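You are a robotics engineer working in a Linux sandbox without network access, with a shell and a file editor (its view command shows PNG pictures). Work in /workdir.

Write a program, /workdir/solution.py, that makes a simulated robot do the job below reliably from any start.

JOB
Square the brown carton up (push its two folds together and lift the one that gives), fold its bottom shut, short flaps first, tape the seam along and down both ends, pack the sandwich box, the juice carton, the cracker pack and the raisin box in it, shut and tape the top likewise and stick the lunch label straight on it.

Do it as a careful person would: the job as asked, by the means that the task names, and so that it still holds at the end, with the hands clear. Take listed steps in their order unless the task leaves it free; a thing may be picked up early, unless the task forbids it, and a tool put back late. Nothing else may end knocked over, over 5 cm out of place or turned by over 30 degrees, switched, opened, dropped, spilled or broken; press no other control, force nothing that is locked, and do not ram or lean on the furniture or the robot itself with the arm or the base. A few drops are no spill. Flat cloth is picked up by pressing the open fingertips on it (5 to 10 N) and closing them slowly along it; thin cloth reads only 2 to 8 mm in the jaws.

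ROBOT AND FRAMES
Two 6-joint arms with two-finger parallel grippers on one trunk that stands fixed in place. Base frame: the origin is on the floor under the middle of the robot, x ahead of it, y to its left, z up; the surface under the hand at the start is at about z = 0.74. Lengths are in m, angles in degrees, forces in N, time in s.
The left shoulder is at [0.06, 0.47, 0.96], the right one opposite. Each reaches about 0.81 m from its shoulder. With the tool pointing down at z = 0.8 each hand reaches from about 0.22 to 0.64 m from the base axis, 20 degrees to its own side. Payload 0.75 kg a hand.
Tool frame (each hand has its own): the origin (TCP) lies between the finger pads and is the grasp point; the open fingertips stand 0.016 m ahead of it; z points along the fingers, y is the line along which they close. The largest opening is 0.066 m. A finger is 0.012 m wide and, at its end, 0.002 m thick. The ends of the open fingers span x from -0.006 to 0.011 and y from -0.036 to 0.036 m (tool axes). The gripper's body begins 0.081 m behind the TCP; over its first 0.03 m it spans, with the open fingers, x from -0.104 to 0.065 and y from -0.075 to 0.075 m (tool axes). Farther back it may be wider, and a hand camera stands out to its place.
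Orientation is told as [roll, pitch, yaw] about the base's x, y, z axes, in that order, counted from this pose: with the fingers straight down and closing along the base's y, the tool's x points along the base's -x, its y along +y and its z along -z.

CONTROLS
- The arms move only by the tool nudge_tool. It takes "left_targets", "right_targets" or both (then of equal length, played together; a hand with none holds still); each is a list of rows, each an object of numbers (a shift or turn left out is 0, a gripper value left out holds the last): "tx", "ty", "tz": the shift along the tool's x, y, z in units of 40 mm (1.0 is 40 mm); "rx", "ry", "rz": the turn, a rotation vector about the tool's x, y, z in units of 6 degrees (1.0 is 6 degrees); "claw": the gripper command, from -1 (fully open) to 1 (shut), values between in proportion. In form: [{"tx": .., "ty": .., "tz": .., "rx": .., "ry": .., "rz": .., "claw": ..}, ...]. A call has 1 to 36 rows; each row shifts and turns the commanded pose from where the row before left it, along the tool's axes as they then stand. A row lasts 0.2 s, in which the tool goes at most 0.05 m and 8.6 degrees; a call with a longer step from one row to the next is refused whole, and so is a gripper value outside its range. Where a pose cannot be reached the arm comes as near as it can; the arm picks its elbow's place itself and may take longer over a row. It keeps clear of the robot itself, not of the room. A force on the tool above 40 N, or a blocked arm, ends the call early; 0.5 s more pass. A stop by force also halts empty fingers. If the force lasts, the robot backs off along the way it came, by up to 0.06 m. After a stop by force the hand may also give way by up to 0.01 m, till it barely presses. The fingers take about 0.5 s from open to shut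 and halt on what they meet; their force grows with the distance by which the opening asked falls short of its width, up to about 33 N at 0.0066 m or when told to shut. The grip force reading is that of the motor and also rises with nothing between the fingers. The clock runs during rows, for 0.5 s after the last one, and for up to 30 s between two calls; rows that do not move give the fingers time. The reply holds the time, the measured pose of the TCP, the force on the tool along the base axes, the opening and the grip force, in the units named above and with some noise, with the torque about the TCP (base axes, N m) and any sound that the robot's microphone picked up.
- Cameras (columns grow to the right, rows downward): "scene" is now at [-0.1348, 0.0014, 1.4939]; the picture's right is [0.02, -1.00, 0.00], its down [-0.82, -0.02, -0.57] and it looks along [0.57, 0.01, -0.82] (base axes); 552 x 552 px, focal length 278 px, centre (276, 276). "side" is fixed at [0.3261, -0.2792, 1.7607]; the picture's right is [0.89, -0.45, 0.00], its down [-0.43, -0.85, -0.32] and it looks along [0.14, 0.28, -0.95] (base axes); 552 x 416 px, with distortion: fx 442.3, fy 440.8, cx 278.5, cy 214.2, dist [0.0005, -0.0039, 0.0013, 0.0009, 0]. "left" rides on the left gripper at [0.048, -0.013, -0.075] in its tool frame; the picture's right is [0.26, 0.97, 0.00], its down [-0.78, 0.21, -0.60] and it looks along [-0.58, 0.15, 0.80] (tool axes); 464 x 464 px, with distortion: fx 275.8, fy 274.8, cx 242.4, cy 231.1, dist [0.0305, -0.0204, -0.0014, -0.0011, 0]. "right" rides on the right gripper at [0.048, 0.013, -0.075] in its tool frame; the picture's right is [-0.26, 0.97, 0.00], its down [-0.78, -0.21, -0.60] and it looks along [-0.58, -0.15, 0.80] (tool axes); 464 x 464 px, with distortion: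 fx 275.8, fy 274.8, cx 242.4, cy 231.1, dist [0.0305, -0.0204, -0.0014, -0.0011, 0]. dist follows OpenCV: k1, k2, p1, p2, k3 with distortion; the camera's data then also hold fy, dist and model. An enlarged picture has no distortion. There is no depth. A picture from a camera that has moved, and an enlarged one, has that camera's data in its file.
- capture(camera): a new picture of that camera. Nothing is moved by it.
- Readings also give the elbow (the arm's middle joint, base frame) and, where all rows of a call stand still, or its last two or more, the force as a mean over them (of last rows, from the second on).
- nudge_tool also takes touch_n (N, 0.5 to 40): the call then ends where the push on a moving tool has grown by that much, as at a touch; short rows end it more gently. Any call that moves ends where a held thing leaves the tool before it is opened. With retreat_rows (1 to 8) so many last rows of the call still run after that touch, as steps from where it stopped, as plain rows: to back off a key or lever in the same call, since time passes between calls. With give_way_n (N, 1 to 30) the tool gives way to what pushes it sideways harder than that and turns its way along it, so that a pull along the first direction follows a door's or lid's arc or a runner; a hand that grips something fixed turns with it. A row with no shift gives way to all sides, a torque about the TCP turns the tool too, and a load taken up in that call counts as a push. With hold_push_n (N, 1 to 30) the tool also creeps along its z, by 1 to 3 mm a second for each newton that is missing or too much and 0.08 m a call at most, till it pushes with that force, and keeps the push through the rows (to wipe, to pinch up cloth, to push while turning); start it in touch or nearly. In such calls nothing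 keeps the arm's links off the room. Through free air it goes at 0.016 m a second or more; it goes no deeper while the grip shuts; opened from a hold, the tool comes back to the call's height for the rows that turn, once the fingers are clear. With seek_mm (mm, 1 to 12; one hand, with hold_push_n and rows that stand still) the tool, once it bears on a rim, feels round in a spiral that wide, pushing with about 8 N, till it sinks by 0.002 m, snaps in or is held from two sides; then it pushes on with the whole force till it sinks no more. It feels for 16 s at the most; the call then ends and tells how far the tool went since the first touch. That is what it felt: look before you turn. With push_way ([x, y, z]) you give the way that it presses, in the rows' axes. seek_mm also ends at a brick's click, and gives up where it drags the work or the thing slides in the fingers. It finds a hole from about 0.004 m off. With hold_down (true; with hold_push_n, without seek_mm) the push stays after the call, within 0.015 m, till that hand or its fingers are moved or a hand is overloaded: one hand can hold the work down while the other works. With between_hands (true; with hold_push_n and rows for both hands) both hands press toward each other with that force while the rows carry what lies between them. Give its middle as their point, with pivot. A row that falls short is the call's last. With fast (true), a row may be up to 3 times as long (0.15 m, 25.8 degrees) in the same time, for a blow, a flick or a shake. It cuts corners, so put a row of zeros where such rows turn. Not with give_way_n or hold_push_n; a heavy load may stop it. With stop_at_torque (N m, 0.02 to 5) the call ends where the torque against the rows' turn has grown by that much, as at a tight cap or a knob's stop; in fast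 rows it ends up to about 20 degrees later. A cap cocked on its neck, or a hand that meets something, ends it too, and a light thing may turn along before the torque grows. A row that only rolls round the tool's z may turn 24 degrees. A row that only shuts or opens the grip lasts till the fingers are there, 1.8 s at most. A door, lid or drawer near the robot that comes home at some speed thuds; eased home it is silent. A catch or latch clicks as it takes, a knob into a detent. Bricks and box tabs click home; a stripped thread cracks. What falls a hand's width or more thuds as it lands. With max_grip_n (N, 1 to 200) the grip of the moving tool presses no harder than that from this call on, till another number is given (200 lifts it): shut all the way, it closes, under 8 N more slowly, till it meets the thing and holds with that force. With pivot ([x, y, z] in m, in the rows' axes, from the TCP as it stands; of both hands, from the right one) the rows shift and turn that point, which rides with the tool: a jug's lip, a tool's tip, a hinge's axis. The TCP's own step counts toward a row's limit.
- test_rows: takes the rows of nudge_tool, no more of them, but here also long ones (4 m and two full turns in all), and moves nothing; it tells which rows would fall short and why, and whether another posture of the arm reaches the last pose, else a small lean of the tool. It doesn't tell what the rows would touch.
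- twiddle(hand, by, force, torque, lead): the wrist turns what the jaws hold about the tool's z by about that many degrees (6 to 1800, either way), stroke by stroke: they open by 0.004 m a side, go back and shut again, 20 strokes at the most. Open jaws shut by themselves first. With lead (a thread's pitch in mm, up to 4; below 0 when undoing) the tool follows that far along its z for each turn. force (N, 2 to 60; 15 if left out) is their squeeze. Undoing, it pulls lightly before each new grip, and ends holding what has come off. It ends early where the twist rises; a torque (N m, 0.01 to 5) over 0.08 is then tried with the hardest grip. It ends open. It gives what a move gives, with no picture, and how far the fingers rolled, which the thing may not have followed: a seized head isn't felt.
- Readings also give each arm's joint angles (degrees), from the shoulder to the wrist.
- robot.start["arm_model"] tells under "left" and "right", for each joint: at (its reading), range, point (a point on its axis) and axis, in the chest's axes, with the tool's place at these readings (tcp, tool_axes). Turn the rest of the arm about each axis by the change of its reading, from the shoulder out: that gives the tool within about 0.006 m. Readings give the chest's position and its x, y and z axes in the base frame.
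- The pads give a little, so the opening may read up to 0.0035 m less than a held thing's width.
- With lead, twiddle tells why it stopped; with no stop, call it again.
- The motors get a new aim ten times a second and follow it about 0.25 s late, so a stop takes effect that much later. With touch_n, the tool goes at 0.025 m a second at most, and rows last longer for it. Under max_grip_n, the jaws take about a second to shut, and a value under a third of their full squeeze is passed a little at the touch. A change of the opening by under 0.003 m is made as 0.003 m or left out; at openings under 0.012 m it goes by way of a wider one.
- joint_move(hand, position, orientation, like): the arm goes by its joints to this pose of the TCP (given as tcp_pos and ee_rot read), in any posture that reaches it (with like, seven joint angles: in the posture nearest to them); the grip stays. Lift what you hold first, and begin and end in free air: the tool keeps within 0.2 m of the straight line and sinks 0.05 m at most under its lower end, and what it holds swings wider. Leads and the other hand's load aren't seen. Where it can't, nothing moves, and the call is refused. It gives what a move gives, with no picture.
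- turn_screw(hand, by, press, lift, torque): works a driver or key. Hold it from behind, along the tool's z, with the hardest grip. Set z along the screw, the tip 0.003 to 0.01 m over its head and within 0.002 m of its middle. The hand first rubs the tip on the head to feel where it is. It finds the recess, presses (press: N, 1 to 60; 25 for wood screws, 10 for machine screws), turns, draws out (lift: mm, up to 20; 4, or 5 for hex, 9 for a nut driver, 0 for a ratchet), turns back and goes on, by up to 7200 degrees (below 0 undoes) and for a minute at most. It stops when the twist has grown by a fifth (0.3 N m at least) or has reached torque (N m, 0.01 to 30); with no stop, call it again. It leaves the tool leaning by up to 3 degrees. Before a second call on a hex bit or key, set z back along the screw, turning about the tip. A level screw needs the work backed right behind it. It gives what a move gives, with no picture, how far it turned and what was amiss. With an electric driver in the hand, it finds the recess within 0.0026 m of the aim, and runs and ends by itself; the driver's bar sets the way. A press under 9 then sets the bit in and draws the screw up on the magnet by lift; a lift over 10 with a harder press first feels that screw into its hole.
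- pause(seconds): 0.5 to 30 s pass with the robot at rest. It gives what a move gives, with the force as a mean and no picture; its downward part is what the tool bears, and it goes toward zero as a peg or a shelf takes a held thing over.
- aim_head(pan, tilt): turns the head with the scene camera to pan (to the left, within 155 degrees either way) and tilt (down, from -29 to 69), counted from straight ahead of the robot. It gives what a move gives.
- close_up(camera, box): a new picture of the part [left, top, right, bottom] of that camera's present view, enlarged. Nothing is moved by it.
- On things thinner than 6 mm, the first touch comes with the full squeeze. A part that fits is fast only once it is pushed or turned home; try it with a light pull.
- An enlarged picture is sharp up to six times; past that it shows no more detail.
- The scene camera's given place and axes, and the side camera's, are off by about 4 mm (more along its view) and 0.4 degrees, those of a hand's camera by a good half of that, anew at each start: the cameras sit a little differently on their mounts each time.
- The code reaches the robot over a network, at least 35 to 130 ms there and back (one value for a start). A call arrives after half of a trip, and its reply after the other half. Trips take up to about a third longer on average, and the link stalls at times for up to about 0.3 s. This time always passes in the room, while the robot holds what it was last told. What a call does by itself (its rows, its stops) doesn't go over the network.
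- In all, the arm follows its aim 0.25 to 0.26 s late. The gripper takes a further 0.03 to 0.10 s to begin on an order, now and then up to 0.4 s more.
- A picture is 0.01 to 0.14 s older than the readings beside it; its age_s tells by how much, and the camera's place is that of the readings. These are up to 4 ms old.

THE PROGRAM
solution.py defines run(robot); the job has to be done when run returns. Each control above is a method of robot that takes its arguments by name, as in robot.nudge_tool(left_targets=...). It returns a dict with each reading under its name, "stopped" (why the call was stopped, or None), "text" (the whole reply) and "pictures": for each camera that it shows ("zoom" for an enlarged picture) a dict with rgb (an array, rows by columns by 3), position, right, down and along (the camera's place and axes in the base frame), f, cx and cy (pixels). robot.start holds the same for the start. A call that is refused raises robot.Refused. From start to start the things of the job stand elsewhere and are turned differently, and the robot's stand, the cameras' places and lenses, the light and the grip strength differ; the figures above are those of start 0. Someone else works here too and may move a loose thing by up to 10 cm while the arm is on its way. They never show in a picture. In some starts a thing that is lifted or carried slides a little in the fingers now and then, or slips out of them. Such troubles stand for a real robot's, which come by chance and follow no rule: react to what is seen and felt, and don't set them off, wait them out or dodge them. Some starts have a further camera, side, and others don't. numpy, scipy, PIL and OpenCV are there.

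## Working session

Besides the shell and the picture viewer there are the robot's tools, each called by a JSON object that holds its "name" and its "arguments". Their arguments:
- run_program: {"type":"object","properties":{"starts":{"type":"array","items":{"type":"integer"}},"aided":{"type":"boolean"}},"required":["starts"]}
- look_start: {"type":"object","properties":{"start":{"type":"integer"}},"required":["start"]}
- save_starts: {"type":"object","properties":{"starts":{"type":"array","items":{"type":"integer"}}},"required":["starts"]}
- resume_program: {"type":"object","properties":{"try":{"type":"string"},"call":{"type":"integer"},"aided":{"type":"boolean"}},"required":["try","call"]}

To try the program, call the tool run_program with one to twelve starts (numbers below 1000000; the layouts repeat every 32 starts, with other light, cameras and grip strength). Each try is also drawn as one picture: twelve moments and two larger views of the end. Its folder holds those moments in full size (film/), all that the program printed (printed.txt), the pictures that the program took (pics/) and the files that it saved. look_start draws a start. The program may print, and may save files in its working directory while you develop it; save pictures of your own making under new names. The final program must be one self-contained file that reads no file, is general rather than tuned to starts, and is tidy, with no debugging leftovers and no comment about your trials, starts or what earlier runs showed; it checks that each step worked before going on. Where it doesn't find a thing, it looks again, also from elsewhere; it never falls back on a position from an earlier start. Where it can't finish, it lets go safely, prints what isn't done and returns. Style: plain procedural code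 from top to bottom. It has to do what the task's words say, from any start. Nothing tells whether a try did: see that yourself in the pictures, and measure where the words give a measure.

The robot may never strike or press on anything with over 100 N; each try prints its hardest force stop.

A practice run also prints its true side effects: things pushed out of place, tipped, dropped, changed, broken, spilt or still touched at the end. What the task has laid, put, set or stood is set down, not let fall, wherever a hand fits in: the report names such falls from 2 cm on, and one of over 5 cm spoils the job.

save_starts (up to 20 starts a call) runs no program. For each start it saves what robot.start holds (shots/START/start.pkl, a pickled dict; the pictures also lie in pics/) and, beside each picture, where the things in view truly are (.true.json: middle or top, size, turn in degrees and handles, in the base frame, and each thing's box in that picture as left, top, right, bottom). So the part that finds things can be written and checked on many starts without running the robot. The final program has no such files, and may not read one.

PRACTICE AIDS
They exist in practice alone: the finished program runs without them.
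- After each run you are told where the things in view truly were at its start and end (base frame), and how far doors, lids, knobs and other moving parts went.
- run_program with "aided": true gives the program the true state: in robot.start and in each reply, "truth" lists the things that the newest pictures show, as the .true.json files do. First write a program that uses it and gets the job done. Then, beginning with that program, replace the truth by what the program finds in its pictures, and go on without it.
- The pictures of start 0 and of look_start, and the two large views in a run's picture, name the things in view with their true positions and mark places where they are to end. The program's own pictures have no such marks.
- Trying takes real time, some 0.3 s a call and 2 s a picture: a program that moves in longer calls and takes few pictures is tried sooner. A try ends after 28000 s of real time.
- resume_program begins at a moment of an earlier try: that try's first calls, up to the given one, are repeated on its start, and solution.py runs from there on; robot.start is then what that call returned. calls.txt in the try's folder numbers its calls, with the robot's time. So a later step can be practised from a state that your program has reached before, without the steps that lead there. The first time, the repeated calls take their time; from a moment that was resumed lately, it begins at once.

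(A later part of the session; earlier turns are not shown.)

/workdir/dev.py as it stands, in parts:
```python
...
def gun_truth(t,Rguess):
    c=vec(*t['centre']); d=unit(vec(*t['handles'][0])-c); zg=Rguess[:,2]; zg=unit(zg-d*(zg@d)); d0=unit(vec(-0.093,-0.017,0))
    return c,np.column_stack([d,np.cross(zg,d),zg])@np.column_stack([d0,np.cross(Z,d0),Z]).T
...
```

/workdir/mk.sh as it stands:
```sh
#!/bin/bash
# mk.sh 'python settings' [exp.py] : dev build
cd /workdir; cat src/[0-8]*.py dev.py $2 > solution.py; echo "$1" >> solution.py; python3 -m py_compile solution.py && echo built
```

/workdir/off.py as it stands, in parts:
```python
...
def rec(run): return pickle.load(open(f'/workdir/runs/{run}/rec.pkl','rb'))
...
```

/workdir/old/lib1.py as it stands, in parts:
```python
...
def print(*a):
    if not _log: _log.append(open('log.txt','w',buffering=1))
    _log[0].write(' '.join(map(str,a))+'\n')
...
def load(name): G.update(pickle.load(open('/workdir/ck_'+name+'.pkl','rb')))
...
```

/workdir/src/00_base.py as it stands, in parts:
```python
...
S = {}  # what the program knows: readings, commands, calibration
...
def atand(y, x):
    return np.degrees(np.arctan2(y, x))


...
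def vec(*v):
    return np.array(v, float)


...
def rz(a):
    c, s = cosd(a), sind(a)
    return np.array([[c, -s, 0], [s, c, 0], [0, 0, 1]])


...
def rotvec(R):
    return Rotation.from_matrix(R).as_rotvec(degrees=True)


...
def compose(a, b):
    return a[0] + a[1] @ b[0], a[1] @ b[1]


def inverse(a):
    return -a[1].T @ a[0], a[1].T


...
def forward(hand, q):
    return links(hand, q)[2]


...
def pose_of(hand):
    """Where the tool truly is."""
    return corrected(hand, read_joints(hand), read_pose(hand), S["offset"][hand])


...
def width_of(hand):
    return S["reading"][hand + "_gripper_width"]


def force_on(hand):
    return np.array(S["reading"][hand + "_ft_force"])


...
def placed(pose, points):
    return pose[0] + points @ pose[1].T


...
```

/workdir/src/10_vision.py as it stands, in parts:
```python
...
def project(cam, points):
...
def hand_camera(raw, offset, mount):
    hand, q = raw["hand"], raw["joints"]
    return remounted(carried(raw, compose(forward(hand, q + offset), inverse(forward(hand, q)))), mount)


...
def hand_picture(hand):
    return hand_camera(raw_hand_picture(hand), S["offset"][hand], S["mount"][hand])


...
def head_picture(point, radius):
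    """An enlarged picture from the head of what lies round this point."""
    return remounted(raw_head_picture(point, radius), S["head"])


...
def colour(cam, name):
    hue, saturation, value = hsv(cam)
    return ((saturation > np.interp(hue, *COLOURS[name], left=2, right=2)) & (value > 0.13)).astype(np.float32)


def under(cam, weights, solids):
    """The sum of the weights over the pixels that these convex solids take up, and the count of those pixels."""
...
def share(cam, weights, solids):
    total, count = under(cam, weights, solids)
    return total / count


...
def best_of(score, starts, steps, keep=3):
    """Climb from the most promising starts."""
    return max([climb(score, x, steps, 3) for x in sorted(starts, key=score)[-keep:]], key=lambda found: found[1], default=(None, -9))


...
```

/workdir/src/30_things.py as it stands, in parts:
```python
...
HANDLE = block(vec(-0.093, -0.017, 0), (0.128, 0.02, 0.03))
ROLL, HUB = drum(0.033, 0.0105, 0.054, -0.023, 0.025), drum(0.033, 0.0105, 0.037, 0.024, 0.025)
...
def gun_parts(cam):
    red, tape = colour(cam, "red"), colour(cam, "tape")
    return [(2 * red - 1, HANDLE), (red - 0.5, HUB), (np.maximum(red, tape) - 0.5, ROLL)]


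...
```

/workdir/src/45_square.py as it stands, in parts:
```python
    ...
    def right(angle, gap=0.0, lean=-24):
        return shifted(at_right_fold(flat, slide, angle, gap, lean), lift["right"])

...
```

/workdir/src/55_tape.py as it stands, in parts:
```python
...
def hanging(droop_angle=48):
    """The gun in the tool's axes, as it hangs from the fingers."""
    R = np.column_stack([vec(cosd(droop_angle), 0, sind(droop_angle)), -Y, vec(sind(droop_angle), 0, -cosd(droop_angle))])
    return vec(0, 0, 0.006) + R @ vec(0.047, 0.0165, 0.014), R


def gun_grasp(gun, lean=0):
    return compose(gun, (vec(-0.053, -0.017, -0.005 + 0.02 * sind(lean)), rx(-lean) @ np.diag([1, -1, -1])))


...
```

```bash
cd /workdir; sed -n '446,462p' runs/081_start25/calls.txt | tr '\n' '|'; cat > exp.py <<'E'

def probe():
    S['reading']=S['robot'].start
    cam=hand_picture('right'); tool=pose_of('right'); t=TR['red tape gun']
    g=gun_truth(t,tool[1]@hanging()[1]); h=compose(inverse(tool),g); al=atand(h[1][2,0],h[1][0,0])
    print(t['n'],S['n'],'droop',al,'side',np.degrees(np.arcsin(h[1][1,0])),'shift',((h[0]-hanging(al)[0])*1000).round(),width_of('right'),S['reading']['right_gripper_force'])
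    return True
E
./mk.sh "RESUME=('083_start25',17); JOB[17]=('probe',probe)" exp.py; cat src/10_vision.py
```

```text
446 890.3 s nudge_tool|447 893.4 s nudge_tool|448 893.5 s close_up|449 893.9 s close_up|450 897.5 s nudge_tool|451 898.5 s nudge_tool|452 898.6 s capture|453 899.8 s nudge_tool|454 901.0 s nudge_tool|455 903.8 s nudge_tool|456 908.6 s nudge_tool|457 909.8 s nudge_tool|458 911.9 s nudge_tool|459 912.0 s close_up|460 917.0 s nudge_tool|461 917.1 s close_up|462 919.3 s nudge_tool|built


# ----------------------------------------------------------------- cameras

LENS = vec(0.048, 0, -0.075)  # about where a hand's camera sits in its tool frame


def project(cam, points):
    d = np.asarray(points, float) - cam["position"]
    depth = np.maximum(d @ cam["along"], 0.01)
    x, y = d @ cam["right"] / depth, d @ cam["down"] / depth
    if cam.get("dist") is not None:
        k1, k2, p1, p2, _ = cam["dist"]
        r = np.minimum(x * x + y * y, 1.5)
        gain = 1 + k1 * r + k2 * r * r
        x, y = x * gain + 2 * p1 * x * y + p2 * (r + 2 * x * x), y * gain + p1 * (r + 2 * y * y) + 2 * p2 * x * y
    return np.stack([cam["cx"] + cam["f"] * x, cam["cy"] + cam.get("fy", cam["f"]) * y], -1)


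def ray(cam, pixels):
    pixels = np.asarray(pixels, float)
    x = x0 = (pixels[..., 0] - cam["cx"]) / cam["f"]
    y = y0 = (pixels[..., 1] - cam["cy"]) / cam.get("fy", cam["f"])
    if cam.get("dist") is not None:
        k1, k2, p1, p2, _ = cam["dist"]
        for _ in range(3):
            r = x * x + y * y
            gain = 1 + k1 * r + k2 * r * r
            x, y = (x0 - 2 * p1 * x * y - p2 * (r + 2 * x * x)) / gain, (y0 - p1 * (r + 2 * y * y) - 2 * p2 * x * y) / gain
    return np.multiply.outer(x, cam["right"]) + np.multiply.outer(y, cam["down"]) + cam["along"]


def on_level(cam, pixels, z):
    d = ray(cam, pixels)
    return cam["position"] + d * ((z - cam["position"][2]) / d[..., 2])[..., None]


def carried(cam, by):
    """The camera, moved by a rigid motion."""
    turned = {k: by[1] @ cam[k] for k in ("right", "down", "along")}
    return dict(cam, position=by[0] + by[1] @ cam["position"], **turned)


def remounted(cam, error):
    """The camera, shifted and turned in its own axes."""
    A = np.column_stack([cam["right"], cam["down"], cam["along"]])
    R = turn(A @ error[3:])
    return carried(cam, (cam["position"] - R @ cam["position"] + A @ error[:3], R))


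def hand_camera(raw, offset, mount):
    hand, q = raw["hand"], raw["joints"]
    return remounted(carried(raw, compose(forward(hand, q + offset), inverse(forward(hand, q)))), mount)


def raw_hand_picture(hand):
    picture = call("capture", camera=hand)["pictures"][hand]
    return dict(picture, hand=hand, joints=read_joints(hand))


def hand_picture(hand):
    return hand_camera(raw_hand_picture(hand), S["offset"][hand], S["mount"][hand])


def aim_head(pan, tilt):
    call("aim_head", pan=pan, tilt=tilt)
    S["view"] = call("capture", camera="scene")["pictures"]["scene"]


def raw_head_picture(point, radius):
    view = S["view"]
    half = int(np.clip(radius * view["f"] / ((point - view["position"]) @ view["along"]), 20, 270))
    u, v = np.clip(project(view, point), half, np.array(view["rgb"].shape[1::-1]) - half).astype(int).tolist()
    return call("close_up", camera="scene", box=[u - half, v - half, u + half, v + half])["pictures"]["zoom"]


def head_picture(point, radius):
    """An enlarged picture from the head of what lies round this point."""
    return remounted(raw_head_picture(point, radius), S["head"])


def shades(cam):
    """Per pixel: how far red outweighs blue, how far it outweighs green, and the brightness."""
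    if "shades" not in cam:
        f = cv2.GaussianBlur(cam["rgb"].astype(np.float32), (0, 0), 0.7)
        total = f.sum(2) + 12
        cam["shades"] = (f[..., 0] - f[..., 2]) / total, (f[..., 0] - f[..., 1]) / total, total / 3
    return cam["shades"]


def slab(origin, a, b, c):
    return origin + CORNERS @ np.array([a, b, c])


def cover(cam, solids):
    """The pixels that those of these convex solids take up that lie before the camera."""
    mask = np.zeros(cam["rgb"].shape[:2], np.uint8)
    for solid in solids[((solids - cam["position"]) @ cam["along"]).min(1) > 0.02]:
        hull = cv2.convexHull(np.clip(np.round((project(cam, solid) - 0.5) * 8), -3e4, 3e4).astype(np.int32))
        cv2.fillConvexPoly(mask, hull, 1, shift=3)
    return mask > 0


def grown(mask, by):
    kernel = cv2.getStructuringElement(cv2.MORPH_ELLIPSE, (2 * abs(by) + 1,) * 2)
    return (cv2.dilate if by > 0 else cv2.erode)(mask.astype(np.uint8), kernel) > 0


def outline(cam, solids, spacing=5):
    """Points on the outline of the solids: a function that gives them in space, their pixels and their normals."""
    height, width = cam["rgb"].shape[:2]
    sides, owner, part, normals = [], [], [], []
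    for k, corners in enumerate(project(cam, solids)):
        hull = cv2.convexHull(corners.astype(np.float32), returnPoints=False).ravel()
        a = corners[hull]
        d = np.roll(a, -1, 0) - a
        length = np.linalg.norm(d, axis=1) + 1e-9
        n = np.c_[d[:, 1], -d[:, 0]] / length[:, None]
        n *= np.sign(((a - corners.mean(0)) * n).sum(1))[:, None]
        sides.append((n, (a * n).sum(1)))
        for i, count in enumerate((np.minimum(length, 600) / spacing).astype(int)):
            owner += [(k, hull[i], hull[(i + 1) % len(hull)])] * count
            part += [(j + 0.5) / count for j in range(count)]
            normals += [n[i]] * count
    owner, part, normals = np.array(owner, int).reshape(-1, 3), np.array(part)[:, None], np.array(normals).reshape(-1, 2)

    def in_space(s):
        return s[owner[:, 0], owner[:, 1]] * (1 - part) + s[owner[:, 0], owner[:, 2]] * part

    pixels = project(cam, in_space(solids))
    keep = (pixels.min(1) > 3) & (pixels[:, 0] < width - 3) & (pixels[:, 1] < height - 3)
    for k, (n, reach) in enumerate(sides):
        keep &= (((pixels + 0.4 * normals) @ n.T - reach).max(1) > 0) | (owner[:, 0] == k)
    owner, part = owner[keep], part[keep]
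    return in_space, pixels[keep], normals[keep]


def edge_offsets(inside, usable, pixels, normals, reach):
    """How far along each normal `inside` turns negative, and whether it does so within reach."""
    s = np.arange(-reach - 3, reach + 3.01, 0.5)
    at = pixels[:, None] + normals[:, None] * s[None, :, None] - 0.5
    at = [at[..., 1], at[..., 0]]
    v = map_coordinates(inside, at, order=1, mode="nearest")
    ok = map_coordinates(usable.astype(np.float32), at, order=1) > 0.9
    here, there = v[:, 6:-7], v[:, 7:-6]
    edge = (here > 0) & (there <= 0) & (v[:, :-13] > 0) & (v[:, 13:] < 0) & ok[:, :-13] & ok[:, 13:] & ok[:, 6:-7]
    offset = s[6:-7] + 0.5 * here / np.maximum(here - there, 1e-6)
    best = np.arange(len(v)), np.where(edge, np.abs(offset), 1e3).argmin(1)
    return offset[best], edge[best]


def fit_outlines(views, start, spread, reaches, mean=None):
    """Adjust numbers till model outlines lie on the edges seen.

    A view is (model, inside, usable, numbers): model(x) gives a camera and solids and depends on x[numbers].
    Returns the numbers and, per view, the share and the count of outline points that found their edge.
    """
    x, spread = np.array(start, float), np.array(spread, float)
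    mean = x.copy() if mean is None else mean
    for reach in reaches:
        blocks = []
        for model, inside, usable, numbers in views:
            in_space, pixels, normals = outline(*model(x))
            offset, found = edge_offsets(inside, usable, pixels, normals, reach)
            slopes = np.zeros((len(pixels), len(x)))
            for i in numbers:
                cam, solids = model(x + np.eye(len(x))[i] * spread[i] / 100)
                slopes[:, i] = ((project(cam, in_space(solids)) - pixels) * normals).sum(1) * 100
            blocks.append((slopes[found], offset[found], usable[pixels[:, 1].astype(int), pixels[:, 0].astype(int)].sum()))
        J, r, d = np.vstack([b[0] for b in blocks]), np.concatenate([b[1] for b in blocks]), np.zeros(len(x))
        for _ in range(8):
            w = 1 / (1 + ((r - J @ d) / max(0.8, reach / 6)) ** 2) ** 2 / 9
            d = np.linalg.solve(J.T @ (J * w[:, None]) + np.eye(len(x)), J.T @ (w * r) - (x - mean) / spread)
        x += d * spread
    hits = np.array([(np.abs(offset - slopes @ d) < 1.8).sum() for slopes, offset, _ in blocks])
    return x, hits / np.maximum([b[2] for b in blocks], 1), hits


def past_deck(cam):
    """The pixels in which the robot's own deck does not hide the table."""
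    return on_level(cam, np.dstack(np.indices(cam["rgb"].shape[:2])[::-1]), DECK[2])[..., 0] > DECK[0] + 0.004


def card_colour(cam, solids):
    """`inside` and `usable` for brown card, from the colours on and round the solids."""
    warm, red, light = shades(cam)
    body = cover(cam, solids)
    on = body & (light > 0.45 * np.percentile(light, 85))
    if on.sum() < 50:
        return np.full(warm.shape, -1, np.float32), np.zeros(warm.shape, bool)
    level = np.median(light[on])
    around = grown(body, 30) & ~body & (light > 0.9 * level)
    plain = np.percentile(warm[around], 30) if around.any() else 0.03
    card = max(np.median(warm[on]), plain + 0.05)
    return warm - (card + plain) / 2, (light > 0.4 * level) & (red < np.median(red[on]) + 0.09) & past_deck(cam)


def plan_view(cam, centre, half, z, scale):
    """The picture redrawn from above for things at height z, and the place of each of its pixels."""
    dy, dx = np.meshgrid(np.arange(half[1], -half[1], -scale), np.arange(half[0], -half[0], -scale))
    places = np.dstack([centre[0] + dx, centre[1] + dy, np.full_like(dx, z)])
    at = (project(cam, places) - 0.5).astype(np.float32)
    return {"rgb": cv2.remap(cam["rgb"], at[..., 0], at[..., 1], cv2.INTER_LINEAR)}, places


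def blobs(mask, least):
    count, labels, stats, _ = cv2.connectedComponentsWithStats(mask.astype(np.uint8), connectivity=4)
    order = sorted(range(1, count), key=lambda k: -stats[k, cv2.CC_STAT_AREA])
    return [labels == k for k in order if stats[k, cv2.CC_STAT_AREA] >= least]


def bounding_box(points):
    """Middle, long side, short side and the long side's direction of the least rectangle round these places."""
    (x, y), (a, b), angle = cv2.minAreaRect((points[:, :2] * 1000).astype(np.float32))
    return vec(x, y, 0) / 1000, max(a, b) / 1000, min(a, b) / 1000, angle if a >= b else angle + 90


# the range of hues, and the least saturation at each of them
COLOURS = {"red": ((-16, 11), (0.28, 0.28)), "orange": ((12, 28), (0.33, 0.33)), "yellow": ((34, 42, 46, 76), (0.62, 0.55, 0.14, 0.14)),
           "blue": ((-155, -125), (0.27, 0.27)), "green": ((105, 160), (0.25, 0.25)), "tape": ((20, 40), (0.56, 0.56)),
           "card": ((20, 46), (0.2, 0.2))}


def hsv(cam):
    """Hue, saturation and brightness, with the colour cast taken out and the whitest things at about 1."""
    if "hsv" not in cam:
        f = cv2.GaussianBlur(cam["rgb"].astype(np.float32), (0, 0), 0.7) + 1
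        top, light = f.max(2), np.percentile(f.max(2), 90)
        plain = (f.min(2) > 0.75 * top) & (top > 0.5 * light) & (top < 250)
        white = np.median(f[plain] / top[plain, None], 0) if plain.sum() > 500 else np.ones(3)
        hue, saturation, value = cv2.split(cv2.cvtColor((f / white / light).astype(np.float32), cv2.COLOR_RGB2HSV))
        cam["hsv"] = wrap(hue), saturation, value
    return cam["hsv"]


def colour(cam, name):
    hue, saturation, value = hsv(cam)
    return ((saturation > np.interp(hue, *COLOURS[name], left=2, right=2)) & (value > 0.13)).astype(np.float32)


def under(cam, weights, solids):
    """The sum of the weights over the pixels that these convex solids take up, and the count of those pixels."""
    points = project(cam, solids) - 0.5
    low = np.clip(np.floor(points.min((0, 1))), 0, weights.shape[::-1]).astype(int)
    high = np.clip(np.ceil(points.max((0, 1))) + 1, 0, weights.shape[::-1]).astype(int)
    if np.any(high <= low):
        return 0.0, 1
    mask = np.zeros((high - low)[::-1], np.uint8)
    for corners in np.clip(np.round((points - low) * 8), -3e4, 3e4).astype(np.int32):
        cv2.fillConvexPoly(mask, cv2.convexHull(corners), 1, shift=3)
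    count = cv2.countNonZero(mask)
    return cv2.mean(weights[low[1]:high[1], low[0]:high[0]], mask)[0] * count, max(count, 1)


def share(cam, weights, solids):
    total, count = under(cam, weights, solids)
    return total / count


def climb(score, start, steps, rounds=5):
    """The numbers near the start that score best, by a pattern search with ever smaller steps."""
    x, best = np.array(start, float), score(np.array(start, float))
    for size in 0.5 ** np.arange(rounds):
        for _ in range(12):
            before = best
            for d in np.diag(steps)[np.array(steps) > 0] * size:
                for sign in (1, -1):
                    value = score(x + sign * d)
                    if value > best:
                        x, best = x + sign * d, value
                        break
            if best == before:
                break
    return x, best


def scattered(cam, mask, near, radius, spacing):
    """Places round this one and level with it, so far apart, that are seen on the mask."""
    offsets = np.arange(-radius, radius + 1e-6, spacing)
    plan = near + np.stack(np.meshgrid(offsets, offsets, [0]), -1).reshape(-1, 3)
    at = project(cam, plan) - 0.5
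    return plan[(map_coordinates(mask, [at[:, 1], at[:, 0]], order=1) > 0.5) & (np.linalg.norm(plan - near, axis=1) <= radius)]


def best_of(score, starts, steps, keep=3):
    """Climb from the most promising starts."""
    return max([climb(score, x, steps, 3) for x in sorted(starts, key=score)[-keep:]], key=lambda found: found[1], default=(None, -9))


def looking_at(hand, point, way, distance):
    """The tool pose from which the hand's camera looks this way at the point."""
    R = axes(way, x=-Z) @ axes(vec(-0.58, -0.15 * SIDE[hand], 0.8), x=X).T
    return point - distance * way - R @ LENS, R


def views_of(hand, point, radius):
    """Pictures of what lies round this point: from the head, and then from a hand above it."""
    yield head_picture(point, radius)
    park(*HANDS)
    yield head_picture(point, radius)
    for azimuth, tilt in ((0, 15), (-40, 35), (40, 35)):
        q = ease(hand, [looking_at(hand, point, heading(bearing(hand, point) + azimuth, tilt), 0.42)])[0]
        if q is not None:
            travel(hand, q)
            yield hand_picture(hand)


def seek(name, find, hand, point, radius):
    for cam in views_of(hand, point, radius):
        found = find(cam)
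        if found is not None:
            return found
    raise Trouble(f"the {name} is not to be seen")
```

{"name": "resume_program", "arguments": {"try": "081_start25", "call": 459, "aided": true}}

```text
start 25: the program ran to its end; ended at 912 s after 1 calls; force stops 0; side effects: lunch tape gun is still touched; picture: runs/093_start25/film.png
truly, at the start (base frame, m): brown carton middle [0.381, 0.02, 0.742], turned -123.0 degrees; sandwich box middle [0.349, 0.23, 0.764], turned 169.0 degrees; brown carton inside top [0.344, 0.044, 0.818], turned -123.0 degrees; juice carton middle [0.364, 0.306, 0.763], turned 169.0 degrees; cracker pack middle [0.377, 0.378, 0.758], turned 169.0 degrees; raisin box middle [0.39, 0.447, 0.755], turned 169.0 degrees; lunch label middle [0.437, -0.301, 0.815], turned -121.0 degrees; brown carton back wall middle [0.299, -0.105, 0.751], turned to 178.0 degrees (shut 90.0, open 0.0); brown carton left wall middle [0.398, 0.045, 0.748], turned to 2.0 degrees (shut 90.0, open 0.0); brown carton back top flap middle [0.374, -0.154, 0.751], turned to 0.0 degrees (shut 90.0, open 0.0); brown carton back bottom flap middle [0.225, -0.057, 0.751], turned to 0.0 degrees (shut 90.0, open 0.0); brown carton front top flap middle [0.456, -0.029, 0.742], turned to 0.0 degrees (shut 90.0, open 0.0); brown carton left top flap middle [0.469, -0.001, 0.748], turned to 0.0 degrees (shut 90.0, open 0.0); brown carton front bottom flap middle [0.307, 0.069, 0.742], turned to 0.0 degrees (shut 90.0, open 0.0); brown carton left bottom flap middle [0.327, 0.092, 0.748], turned to 0.0 degrees (shut 90.0, open 0.0); leaflet middle [0.645, 0.003, 0.873], turned -86.0 degrees
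truly, at the end (base frame, m): brown carton middle [0.377, -0.006, 0.792], turned -35.0 degrees; sandwich box middle [0.278, -0.034, 0.767], turned -128.0 degrees; brown carton inside top [0.333, -0.069, 0.748], turned -35.0 degrees; juice carton middle [0.386, -0.099, 0.766], turned 54.0 degrees; cracker pack middle [0.337, -0.061, 0.757], turned 50.0 degrees; raisin box middle [0.346, -0.047, 0.782], turned -129.0 degrees; lunch label middle [0.437, -0.301, 0.815], turned -121.0 degrees; red tape gun middle [0.257, -0.214, 1.07], turned 75.0 degrees; brown carton back top flap middle [0.305, -0.107, 0.867], turned to 50.6 degrees (shut 90.0, open 0.0); brown carton right top flap middle [0.389, -0.107, 0.841], turned to 87.2 degrees (shut 90.0, open 0.0); brown carton front top flap middle [0.361, -0.029, 0.869], turned to 47.2 degrees (shut 90.0, open 0.0); brown carton left top flap middle [0.276, -0.03, 0.841], turned to 87.5 degrees (shut 90.0, open 0.0); brown carton back wall middle [0.288, -0.132, 0.792], turned to 89.5 degrees (shut 90.0, open 0.0); lunch tray middle [0.369, 0.336, 0.745], turned 169.0 degrees; brown carton left wall middle [0.245, -0.008, 0.792], turned to 90.5 degrees (shut 90.0, open 0.0); brown carton back bottom flap middle [0.31, -0.1, 0.742], turned to 90.0 degrees (shut 90.0, open 0.0)
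truly, parts that move: brown carton back wall turns from 90 (shut) to 0 (open) degrees: 178 at the start, 45 to 178 on the way, 89.5 at the end; brown carton left wall turns from 90 (shut) to 0 (open) degrees: 2 at the start, 2 to 135 on the way, 90.5 at the end; brown carton back top flap turns from 90 (shut) to 0 (open) degrees: 0 at the start, -3.9 to 88.4 on the way, 50.6 at the end; brown carton back bottom flap turns from 90 (shut) to 0 (open) degrees: 0 at the start, 0 to 90.3 on the way, 90 at the end; brown carton front top flap turns from 90 (shut) to 0 (open) degrees: 0 at the start, -0.4 to 81.8 on the way, 47.2 at the end; brown carton left top flap turns from 90 (shut) to 0 (open) degrees: 0 at the start, 0 to 121.7 on the way, 87.5 at the end; brown carton front bottom flap turns from 90 (shut) to 0 (open) degrees: 0 at the start, -1.4 to 90.3 on the way, 90 at the end; brown carton left bottom flap turns from 90 (shut) to 0 (open) degrees: 0 at the start, 0 to 137.4 on the way, 89.7 at the end
571 571 droop 53.454259507494925 side 0.4136919315227131 shift [-20.   1.  18.] 0.0217 26.5
The carton is packed, taped and labelled.
```

{"name": "resume_program", "arguments": {"try": "081_start25", "call": 456, "aided": true}}

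```text
start 25: the program ran to its end; ended at 909 s after 1 calls; force stops 0; side effects: lunch tape gun is still touched; picture: runs/094_start25/film.png
truly, at the start (base frame, m): brown carton middle [0.381, 0.02, 0.742], turned -123.0 degrees; sandwich box middle [0.349, 0.23, 0.764], turned 169.0 degrees; brown carton inside top [0.344, 0.044, 0.818], turned -123.0 degrees; juice carton middle [0.364, 0.306, 0.763], turned 169.0 degrees; cracker pack middle [0.377, 0.378, 0.758], turned 169.0 degrees; raisin box middle [0.39, 0.447, 0.755], turned 169.0 degrees; lunch label middle [0.437, -0.301, 0.815], turned -121.0 degrees; brown carton back wall middle [0.299, -0.105, 0.751], turned to 178.0 degrees (shut 90.0, open 0.0); brown carton left wall middle [0.398, 0.045, 0.748], turned to 2.0 degrees (shut 90.0, open 0.0); brown carton back top flap middle [0.374, -0.154, 0.751], turned to 0.0 degrees (shut 90.0, open 0.0); brown carton back bottom flap middle [0.225, -0.057, 0.751], turned to 0.0 degrees (shut 90.0, open 0.0); brown carton front top flap middle [0.456, -0.029, 0.742], turned to 0.0 degrees (shut 90.0, open 0.0); brown carton left top flap middle [0.469, -0.001, 0.748], turned to 0.0 degrees (shut 90.0, open 0.0); brown carton front bottom flap middle [0.307, 0.069, 0.742], turned to 0.0 degrees (shut 90.0, open 0.0); brown carton left bottom flap middle [0.327, 0.092, 0.748], turned to 0.0 degrees (shut 90.0, open 0.0); leaflet middle [0.645, 0.003, 0.873], turned -86.0 degrees
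truly, at the end (base frame, m): brown carton middle [0.377, -0.006, 0.792], turned -35.0 degrees; sandwich box middle [0.278, -0.034, 0.767], turned -128.0 degrees; brown carton inside top [0.333, -0.069, 0.748], turned -35.0 degrees; juice carton middle [0.386, -0.099, 0.766], turned 54.0 degrees; cracker pack middle [0.337, -0.061, 0.757], turned 50.0 degrees; raisin box middle [0.346, -0.047, 0.782], turned -129.0 degrees; lunch label middle [0.437, -0.301, 0.815], turned -121.0 degrees; red tape gun middle [0.296, -0.396, 0.949], turned -85.0 degrees; label feeder middle [0.459, -0.315, 0.777], turned -121.0 degrees; brown carton back top flap middle [0.305, -0.107, 0.867], turned to 50.6 degrees (shut 90.0, open 0.0); brown carton back wall middle [0.288, -0.132, 0.792], turned to 89.5 degrees (shut 90.0, open 0.0); brown carton right top flap middle [0.389, -0.107, 0.841], turned to 87.2 degrees (shut 90.0, open 0.0); cane basket middle [0.495, -0.528, 0.76], turned -90.0 degrees; lunch tray middle [0.369, 0.336, 0.745], turned 169.0 degrees; red napkin middle [0.523, -0.545, 0.765], its own corners [[0.47, -0.453, 0.746], [0.47, -0.598, 0.747], [0.55, -0.637, 0.789], [0.584, -0.457, 0.746]], 35% lying open; brown carton back bottom flap middle [0.31, -0.1, 0.742], turned to 90.0 degrees (shut 90.0, open 0.0)
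truly, parts that move: brown carton back wall turns from 90 (shut) to 0 (open) degrees: 178 at the start, 45 to 178 on the way, 89.5 at the end; brown carton left wall turns from 90 (shut) to 0 (open) degrees: 2 at the start, 2 to 135 on the way, 90.5 at the end; brown carton back top flap turns from 90 (shut) to 0 (open) degrees: 0 at the start, -3.9 to 88.4 on the way, 50.6 at the end; brown carton back bottom flap turns from 90 (shut) to 0 (open) degrees: 0 at the start, 0 to 90.3 on the way, 90 at the end; brown carton front top flap turns from 90 (shut) to 0 (open) degrees: 0 at the start, -0.4 to 81.8 on the way, 47.2 at the end; brown carton left top flap turns from 90 (shut) to 0 (open) degrees: 0 at the start, 0 to 121.7 on the way, 87.5 at the end; brown carton front bottom flap turns from 90 (shut) to 0 (open) degrees: 0 at the start, -1.4 to 90.3 on the way, 90 at the end; brown carton left bottom flap turns from 90 (shut) to 0 (open) degrees: 0 at the start, 0 to 137.4 on the way, 89.7 at the end
571 571 droop 52.96870949824943 side -0.14241002457159363 shift [-22.   1.  20.] 0.0218 15.8
The carton is packed, taped and labelled.
```

```bash
cd /workdir; cat > exp.py <<'E'

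def probe():
    S['reading']=S['robot'].start
    cam=hand_picture('right'); tool=pose_of('right'); t=TR['red tape gun']; g=(vec(*t['centre']),rz(t['yaw']))
    print('tool in gun',(compose(inverse(g),tool)[0]*1000).round(),'aim',(gun_grasp((0*Z,np.eye(3)))[0]*1000).round(),rotvec(gun_grasp(g)[1].T@tool[1]).round(1),width_of('right'),force_on('right'))
    head_picture(g[0],0.25)
    return True
E
./mk.sh "RESUME=('083_start25',17); JOB[17]=('probe',probe)" exp.py
```

```text
built
```

{"name": "resume_program", "arguments": {"try": "081_start25", "call": 455, "aided": true}}

```text
start 25: the program ran to its end; ended at 904 s after 2 calls; force stops 0; side effects: lunch tape gun is still touched; picture: runs/095_start25/film.png
truly, at the start (base frame, m): brown carton middle [0.381, 0.02, 0.742], turned -123.0 degrees; sandwich box middle [0.349, 0.23, 0.764], turned 169.0 degrees; brown carton inside top [0.344, 0.044, 0.818], turned -123.0 degrees; juice carton middle [0.364, 0.306, 0.763], turned 169.0 degrees; cracker pack middle [0.377, 0.378, 0.758], turned 169.0 degrees; raisin box middle [0.39, 0.447, 0.755], turned 169.0 degrees; lunch label middle [0.437, -0.301, 0.815], turned -121.0 degrees; brown carton back wall middle [0.299, -0.105, 0.751], turned to 178.0 degrees (shut 90.0, open 0.0); brown carton left wall middle [0.398, 0.045, 0.748], turned to 2.0 degrees (shut 90.0, open 0.0); brown carton back top flap middle [0.374, -0.154, 0.751], turned to 0.0 degrees (shut 90.0, open 0.0); brown carton back bottom flap middle [0.225, -0.057, 0.751], turned to 0.0 degrees (shut 90.0, open 0.0); brown carton front top flap middle [0.456, -0.029, 0.742], turned to 0.0 degrees (shut 90.0, open 0.0); brown carton left top flap middle [0.469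, -0.001, 0.748], turned to 0.0 degrees (shut 90.0, open 0.0); brown carton front bottom flap middle [0.307, 0.069, 0.742], turned to 0.0 degrees (shut 90.0, open 0.0); brown carton left bottom flap middle [0.327, 0.092, 0.748], turned to 0.0 degrees (shut 90.0, open 0.0); leaflet middle [0.645, 0.003, 0.873], turned -86.0 degrees
truly, at the end (base frame, m): brown carton middle [0.377, -0.006, 0.792], turned -35.0 degrees; sandwich box middle [0.278, -0.034, 0.767], turned -128.0 degrees; brown carton inside top [0.333, -0.069, 0.748], turned -35.0 degrees; juice carton middle [0.386, -0.099, 0.766], turned 54.0 degrees; cracker pack middle [0.337, -0.061, 0.757], turned 50.0 degrees; raisin box middle [0.346, -0.047, 0.782], turned -129.0 degrees; lunch label middle [0.437, -0.301, 0.815], turned -121.0 degrees; red tape gun middle [0.292, -0.362, 0.769], turned -85.0 degrees; brown carton back wall middle [0.288, -0.132, 0.792], turned to 89.5 degrees (shut 90.0, open 0.0); label feeder middle [0.459, -0.315, 0.777], turned -121.0 degrees; brown carton back bottom flap middle [0.31, -0.1, 0.742], turned to 90.0 degrees (shut 90.0, open 0.0); brown carton back top flap middle [0.305, -0.107, 0.867], turned to 50.6 degrees (shut 90.0, open 0.0); brown carton right wall middle [0.42, -0.129, 0.792], turned to 90.5 degrees (shut 90.0, open 0.0); brown carton right top flap middle [0.389, -0.107, 0.841], turned to 87.2 degrees (shut 90.0, open 0.0); brown carton left bottom flap middle [0.276, -0.03, 0.745], turned to 89.7 degrees (shut 90.0, open 0.0); brown carton front bottom flap middle [0.355, -0.037, 0.742], turned to 90.0 degrees (shut 90.0, open 0.0)
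truly, parts that move: brown carton back wall turns from 90 (shut) to 0 (open) degrees: 178 at the start, 45 to 178 on the way, 89.5 at the end; brown carton left wall turns from 90 (shut) to 0 (open) degrees: 2 at the start, 2 to 135 on the way, 90.5 at the end; brown carton back top flap turns from 90 (shut) to 0 (open) degrees: 0 at the start, -3.9 to 88.4 on the way, 50.6 at the end; brown carton back bottom flap turns from 90 (shut) to 0 (open) degrees: 0 at the start, 0 to 90.3 on the way, 90 at the end; brown carton front top flap turns from 90 (shut) to 0 (open) degrees: 0 at the start, -0.4 to 81.8 on the way, 47.2 at the end; brown carton left top flap turns from 90 (shut) to 0 (open) degrees: 0 at the start, 0 to 121.7 on the way, 87.5 at the end; brown carton front bottom flap turns from 90 (shut) to 0 (open) degrees: 0 at the start, -1.4 to 90.3 on the way, 90 at the end; brown carton left bottom flap turns from 90 (shut) to 0 (open) degrees: 0 at the start, 0 to 137.4 on the way, 89.7 at the end
tool in gun [-43. -16.  -7.] aim [-53. -17.  -5.] [-0.4  0.1  0.8] 0.0218 [2.5 0.4 4. ]
The carton is packed, taped and labelled.
```

```bash
cd /workdir; cat > exp.py <<'E'

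def probe():
    S['reading']=S['robot'].start
    cam=hand_picture('right'); tool=pose_of('right'); t=TR['red tape gun']
    g=gun_truth(t,tool[1]@hanging()[1]); h=compose(inverse(tool),g); al=atand(h[1][2,0],h[1][0,0])
    print('droop',al,'side',np.degrees(np.arcsin(h[1][1,0])),'shift',((h[0]-hanging(al)[0])*1000).round(),width_of('right'),S['reading']['right_gripper_force'])
    return True
E
./mk.sh "RESUME=('083_start25',17); JOB[17]=('probe',probe)" exp.py
```

```text
built
```

{"name": "resume_program", "arguments": {"try": "081_start25", "call": 542, "aided": true}}

```text
start 25: the program ran to its end; ended at 1057 s after 1 calls; force stops 2, the hardest at 40 N; side effects: lunch tape gun is still touched; picture: runs/096_start25/film.png
truly, at the start (base frame, m): brown carton middle [0.381, 0.02, 0.742], turned -123.0 degrees; sandwich box middle [0.349, 0.23, 0.764], turned 169.0 degrees; brown carton inside top [0.344, 0.044, 0.818], turned -123.0 degrees; juice carton middle [0.364, 0.306, 0.763], turned 169.0 degrees; cracker pack middle [0.377, 0.378, 0.758], turned 169.0 degrees; raisin box middle [0.39, 0.447, 0.755], turned 169.0 degrees; lunch label middle [0.437, -0.301, 0.815], turned -121.0 degrees; brown carton back wall middle [0.299, -0.105, 0.751], turned to 178.0 degrees (shut 90.0, open 0.0); brown carton left wall middle [0.398, 0.045, 0.748], turned to 2.0 degrees (shut 90.0, open 0.0); brown carton back top flap middle [0.374, -0.154, 0.751], turned to 0.0 degrees (shut 90.0, open 0.0); brown carton back bottom flap middle [0.225, -0.057, 0.751], turned to 0.0 degrees (shut 90.0, open 0.0); brown carton front top flap middle [0.456, -0.029, 0.742], turned to 0.0 degrees (shut 90.0, open 0.0); brown carton left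 top flap middle [0.469, -0.001, 0.748], turned to 0.0 degrees (shut 90.0, open 0.0); brown carton front bottom flap middle [0.307, 0.069, 0.742], turned to 0.0 degrees (shut 90.0, open 0.0); brown carton left bottom flap middle [0.327, 0.092, 0.748], turned to 0.0 degrees (shut 90.0, open 0.0); leaflet middle [0.645, 0.003, 0.873], turned -86.0 degrees
truly, at the end (base frame, m): brown carton middle [0.377, -0.006, 0.792], turned -35.0 degrees; brown carton inside top [0.333, -0.069, 0.748], turned -35.0 degrees; juice carton middle [0.386, -0.098, 0.766], turned 54.0 degrees; cracker pack middle [0.337, -0.06, 0.757], turned 50.0 degrees; raisin box middle [0.346, -0.046, 0.782], turned -128.0 degrees; lunch label middle [0.437, -0.301, 0.815], turned -121.0 degrees; red tape gun middle [0.244, -0.239, 1.071], turned 82.0 degrees; brown carton back top flap middle [0.305, -0.106, 0.866], turned to 52.4 degrees (shut 90.0, open 0.0); brown carton right top flap middle [0.389, -0.107, 0.841], turned to 87.6 degrees (shut 90.0, open 0.0); brown carton left top flap middle [0.276, -0.03, 0.841], turned to 87.5 degrees (shut 90.0, open 0.0); brown carton front top flap middle [0.359, -0.031, 0.866], turned to 52.8 degrees (shut 90.0, open 0.0); brown carton back wall middle [0.288, -0.131, 0.792], turned to 89.5 degrees (shut 90.0, open 0.0); lunch tray middle [0.369, 0.336, 0.745], turned 169.0 degrees; brown carton left wall middle [0.244, -0.008, 0.792], turned to 90.5 degrees (shut 90.0, open 0.0); brown carton back bottom flap middle [0.31, -0.1, 0.742], turned to 90.0 degrees (shut 90.0, open 0.0); label feeder middle [0.459, -0.315, 0.777], turned -121.0 degrees
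truly, parts that move: brown carton back wall turns from 90 (shut) to 0 (open) degrees: 178 at the start, 89.5 to 178 on the way, 89.5 at the end; brown carton left wall turns from 90 (shut) to 0 (open) degrees: 2 at the start, 2 to 90.5 on the way, 90.5 at the end; brown carton back top flap turns from 90 (shut) to 0 (open) degrees: 0 at the start, 0 to 89.8 on the way, 52.4 at the end; brown carton back bottom flap turns from 90 (shut) to 0 (open) degrees: 0 at the start, 0 to 90.1 on the way, 90 at the end; brown carton front top flap turns from 90 (shut) to 0 (open) degrees: 0 at the start, 0 to 90.3 on the way, 52.8 at the end; brown carton left top flap turns from 90 (shut) to 0 (open) degrees: 0 at the start, 0 to 90 on the way, 87.5 at the end; brown carton front bottom flap turns from 90 (shut) to 0 (open) degrees: 0 at the start, 0 to 0 on the way, 0 at the end; brown carton left bottom flap turns from 90 (shut) to 0 (open) degrees: 0 at the start, 0 to 0 on the way, 0 at the end
droop 50.16553851290537 side 0.5795517090503617 shift [3. 1. 3.] 0.0217 26.5
The carton is packed, taped and labelled.
```

```bash
cd /workdir; python3 - <<'E'
import cv2,glob,numpy as np
cv2.imwrite('/workdir/v/a.png',np.hstack([cv2.imread(sorted(glob.glob(f'/workdir/runs/{r}_start25/pics/*right.png'))[-1]) for r in('093','094','096')]))
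E
```

```text
(no output)
```

View /workdir/v/a.png

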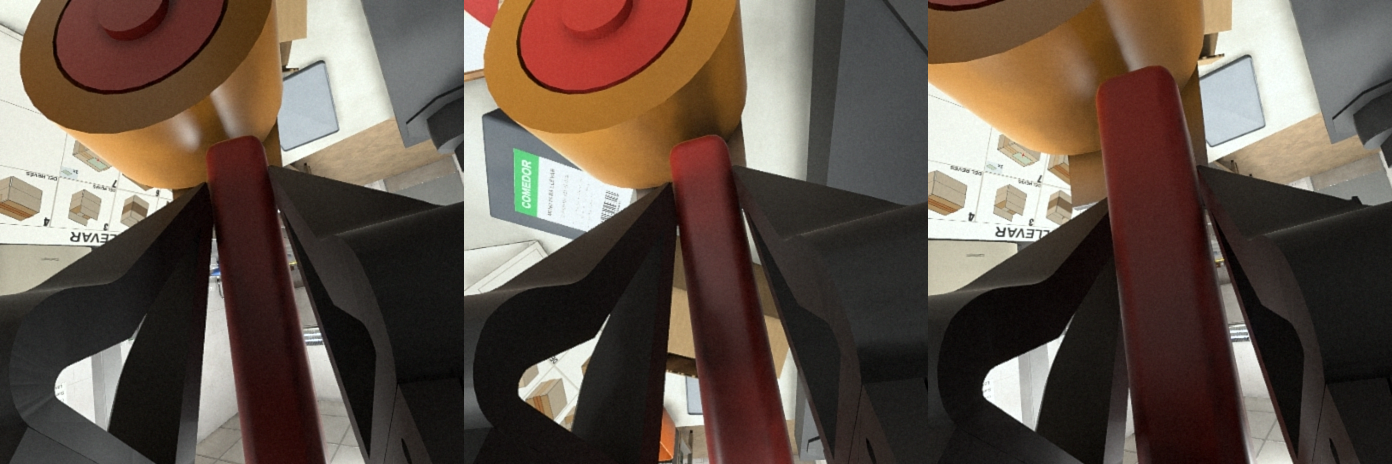

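```bash
cd /workdir; cat off.py | head -40; cat > t20.py <<'E'
exec(open('/workdir/off.py').read())
def seat(cam,tool):
    parts=gun_parts(cam)
    def score(x):
        gun=compose(tool,compose(hanging(x[0]),(vec(x[1],0,x[2]),np.eye(3))))
        return sum(under(cam,w,placed(gun,s))[0] for w,s in parts)
    x,b=best_of(score,[vec(a,dx,dz) for a in(36,48,60) for dx in (0,0.015,0.03) for dz in(0,-0.012,-0.024)],(3,0.004,0.004))
    return x,b
ims=[]
for run in sys.argv[1:]:
    r,pics,cal=pickle.load(open(f'runs/{run}/rec.pkl','rb'))
    files=sorted(glob.glob(f'runs/{run}/pics/*right.png'))[1:] or glob.glob(f'runs/{run}/pics/*right.png')
    n,(raw,truth,j)=[(n,p) for n,p in pics.items() if p[0]['cam']=='right'][-1]
    raw=dict(raw,rgb=cv2.imread(sorted(glob.glob(f'runs/{run}/pics/*right.png'))[-1])[...,::-1].copy(),hand='right',joints=j['right'])
    cam=hand_camera(raw,cal[1]['right'],cal[2]['right']); tool=forward('right',j['right']+cal[1]['right'])
    t=time.time(); x,b=seat(cam,tool); g=compose(tool,compose(hanging(x[0]),(vec(x[1],0,x[2]),np.eye(3))))
    print(run,x*(1,1000,1000),round(b),time.time()-t,share(cam,colour(cam,'red'),placed(g,HANDLE)))
    im=np.ascontiguousarray(cam['rgb'][...,::-1]); im=np.vstack([im,np.dstack([colour(cam,'tape')*0,colour(cam,'tape')*200,colour(cam,'red')*255]).astype(np.uint8)])
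    for s in(HANDLE,ROLL,HUB): cv2.polylines(im,[cv2.convexHull(project(cam,placed(g,s))[0].astype(np.int32))],True,(255,255,0),1)
    ims.append(im)
cv2.imwrite('v/a.png',cv2.resize(np.hstack(ims),None,fx=.7,fy=.7,interpolation=cv2.INTER_AREA))
E
python3 t20.py 093_start25 094_start25 096_start25
```

```text
import pickle,sys,glob,time,warnings
warnings.filterwarnings('ignore')
for f in sorted(glob.glob('/workdir/src/[0-8]*.py')): exec(open(f).read())
np.set_printoptions(precision=4,suppress=True,linewidth=200)
def note(*a): print(*a)
def data(s):
    return pickle.load(open(sorted(glob.glob(f'/workdir/runs/05[46]_start{s}/data.pkl')+glob.glob(f'/workdir/runs/057_start{s}/data.pkl'))[-1],'rb'))
def calibrated(D,tag):
    p=dict(D[tag][0]); head,offset,mount=D['cal']
    return hand_camera(p,offset[p['hand']],mount[p['hand']]) if 'hand' in p else remounted(p,head)
def sheet(ims,cols,size=400,out='/workdir/v/a.png'):
    ims=[cv2.resize(np.ascontiguousarray(i if i.ndim==3 else np.dstack([i]*3)).astype(np.uint8),(size,size),interpolation=cv2.INTER_AREA) for i in ims]; ims+=[ims[0]*0]*(-len(ims)%cols)
    cv2.imwrite(out,np.vstack([np.hstack(ims[i:i+cols]) for i in range(0,len(ims),cols)])[...,::-1])
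def drawn(cam,solids,col=(0,255,0),im=None):
    im=cam['rgb'].copy() if im is None else im
    for p in outline(cam,np.array(solids),3)[1]: cv2.circle(im,(int(p[0]),int(p[1])),1,col,-1)
    return im
import functools
@functools.lru_cache(None)
def rec(run): return pickle.load(open(f'/workdir/runs/{run}/rec.pkl','rb'))
def pic(run,n,cal=True):
    _,pics,(head,offset,mount)=rec(run); p,t,q=pics[n]; p=dict(p); k=sorted(pics).index(n)
    files=[f for f in sorted(glob.glob(f'/workdir/runs/{run}/pics/*.png')) if '/000_' not in f]
    files=files[-len(pics):]
    p['rgb']=cv2.imread(files[k])[...,::-1].copy(); c=p['cam']
    if cal: p=hand_camera(dict(p,hand=c,joints=q[c]),offset[c],mount[c]) if c in HANDS else remounted(p,head)
    p['T']={x['name'].replace('brown carton ',''):x for x in (t['things'] if isinstance(t,dict) else t or [])}
    return p
093_start25 [ 51.75   7.   -29.  ] 37775 0.10691499710083008 0.9637900637403373
094_start25 [ 51.   9. -30.] 44732 0.10131692886352539 0.9786853685368537
096_start25 [51.75 13.   -3.  ] 40548 0.09836339950561523 0.9786462198037761
```

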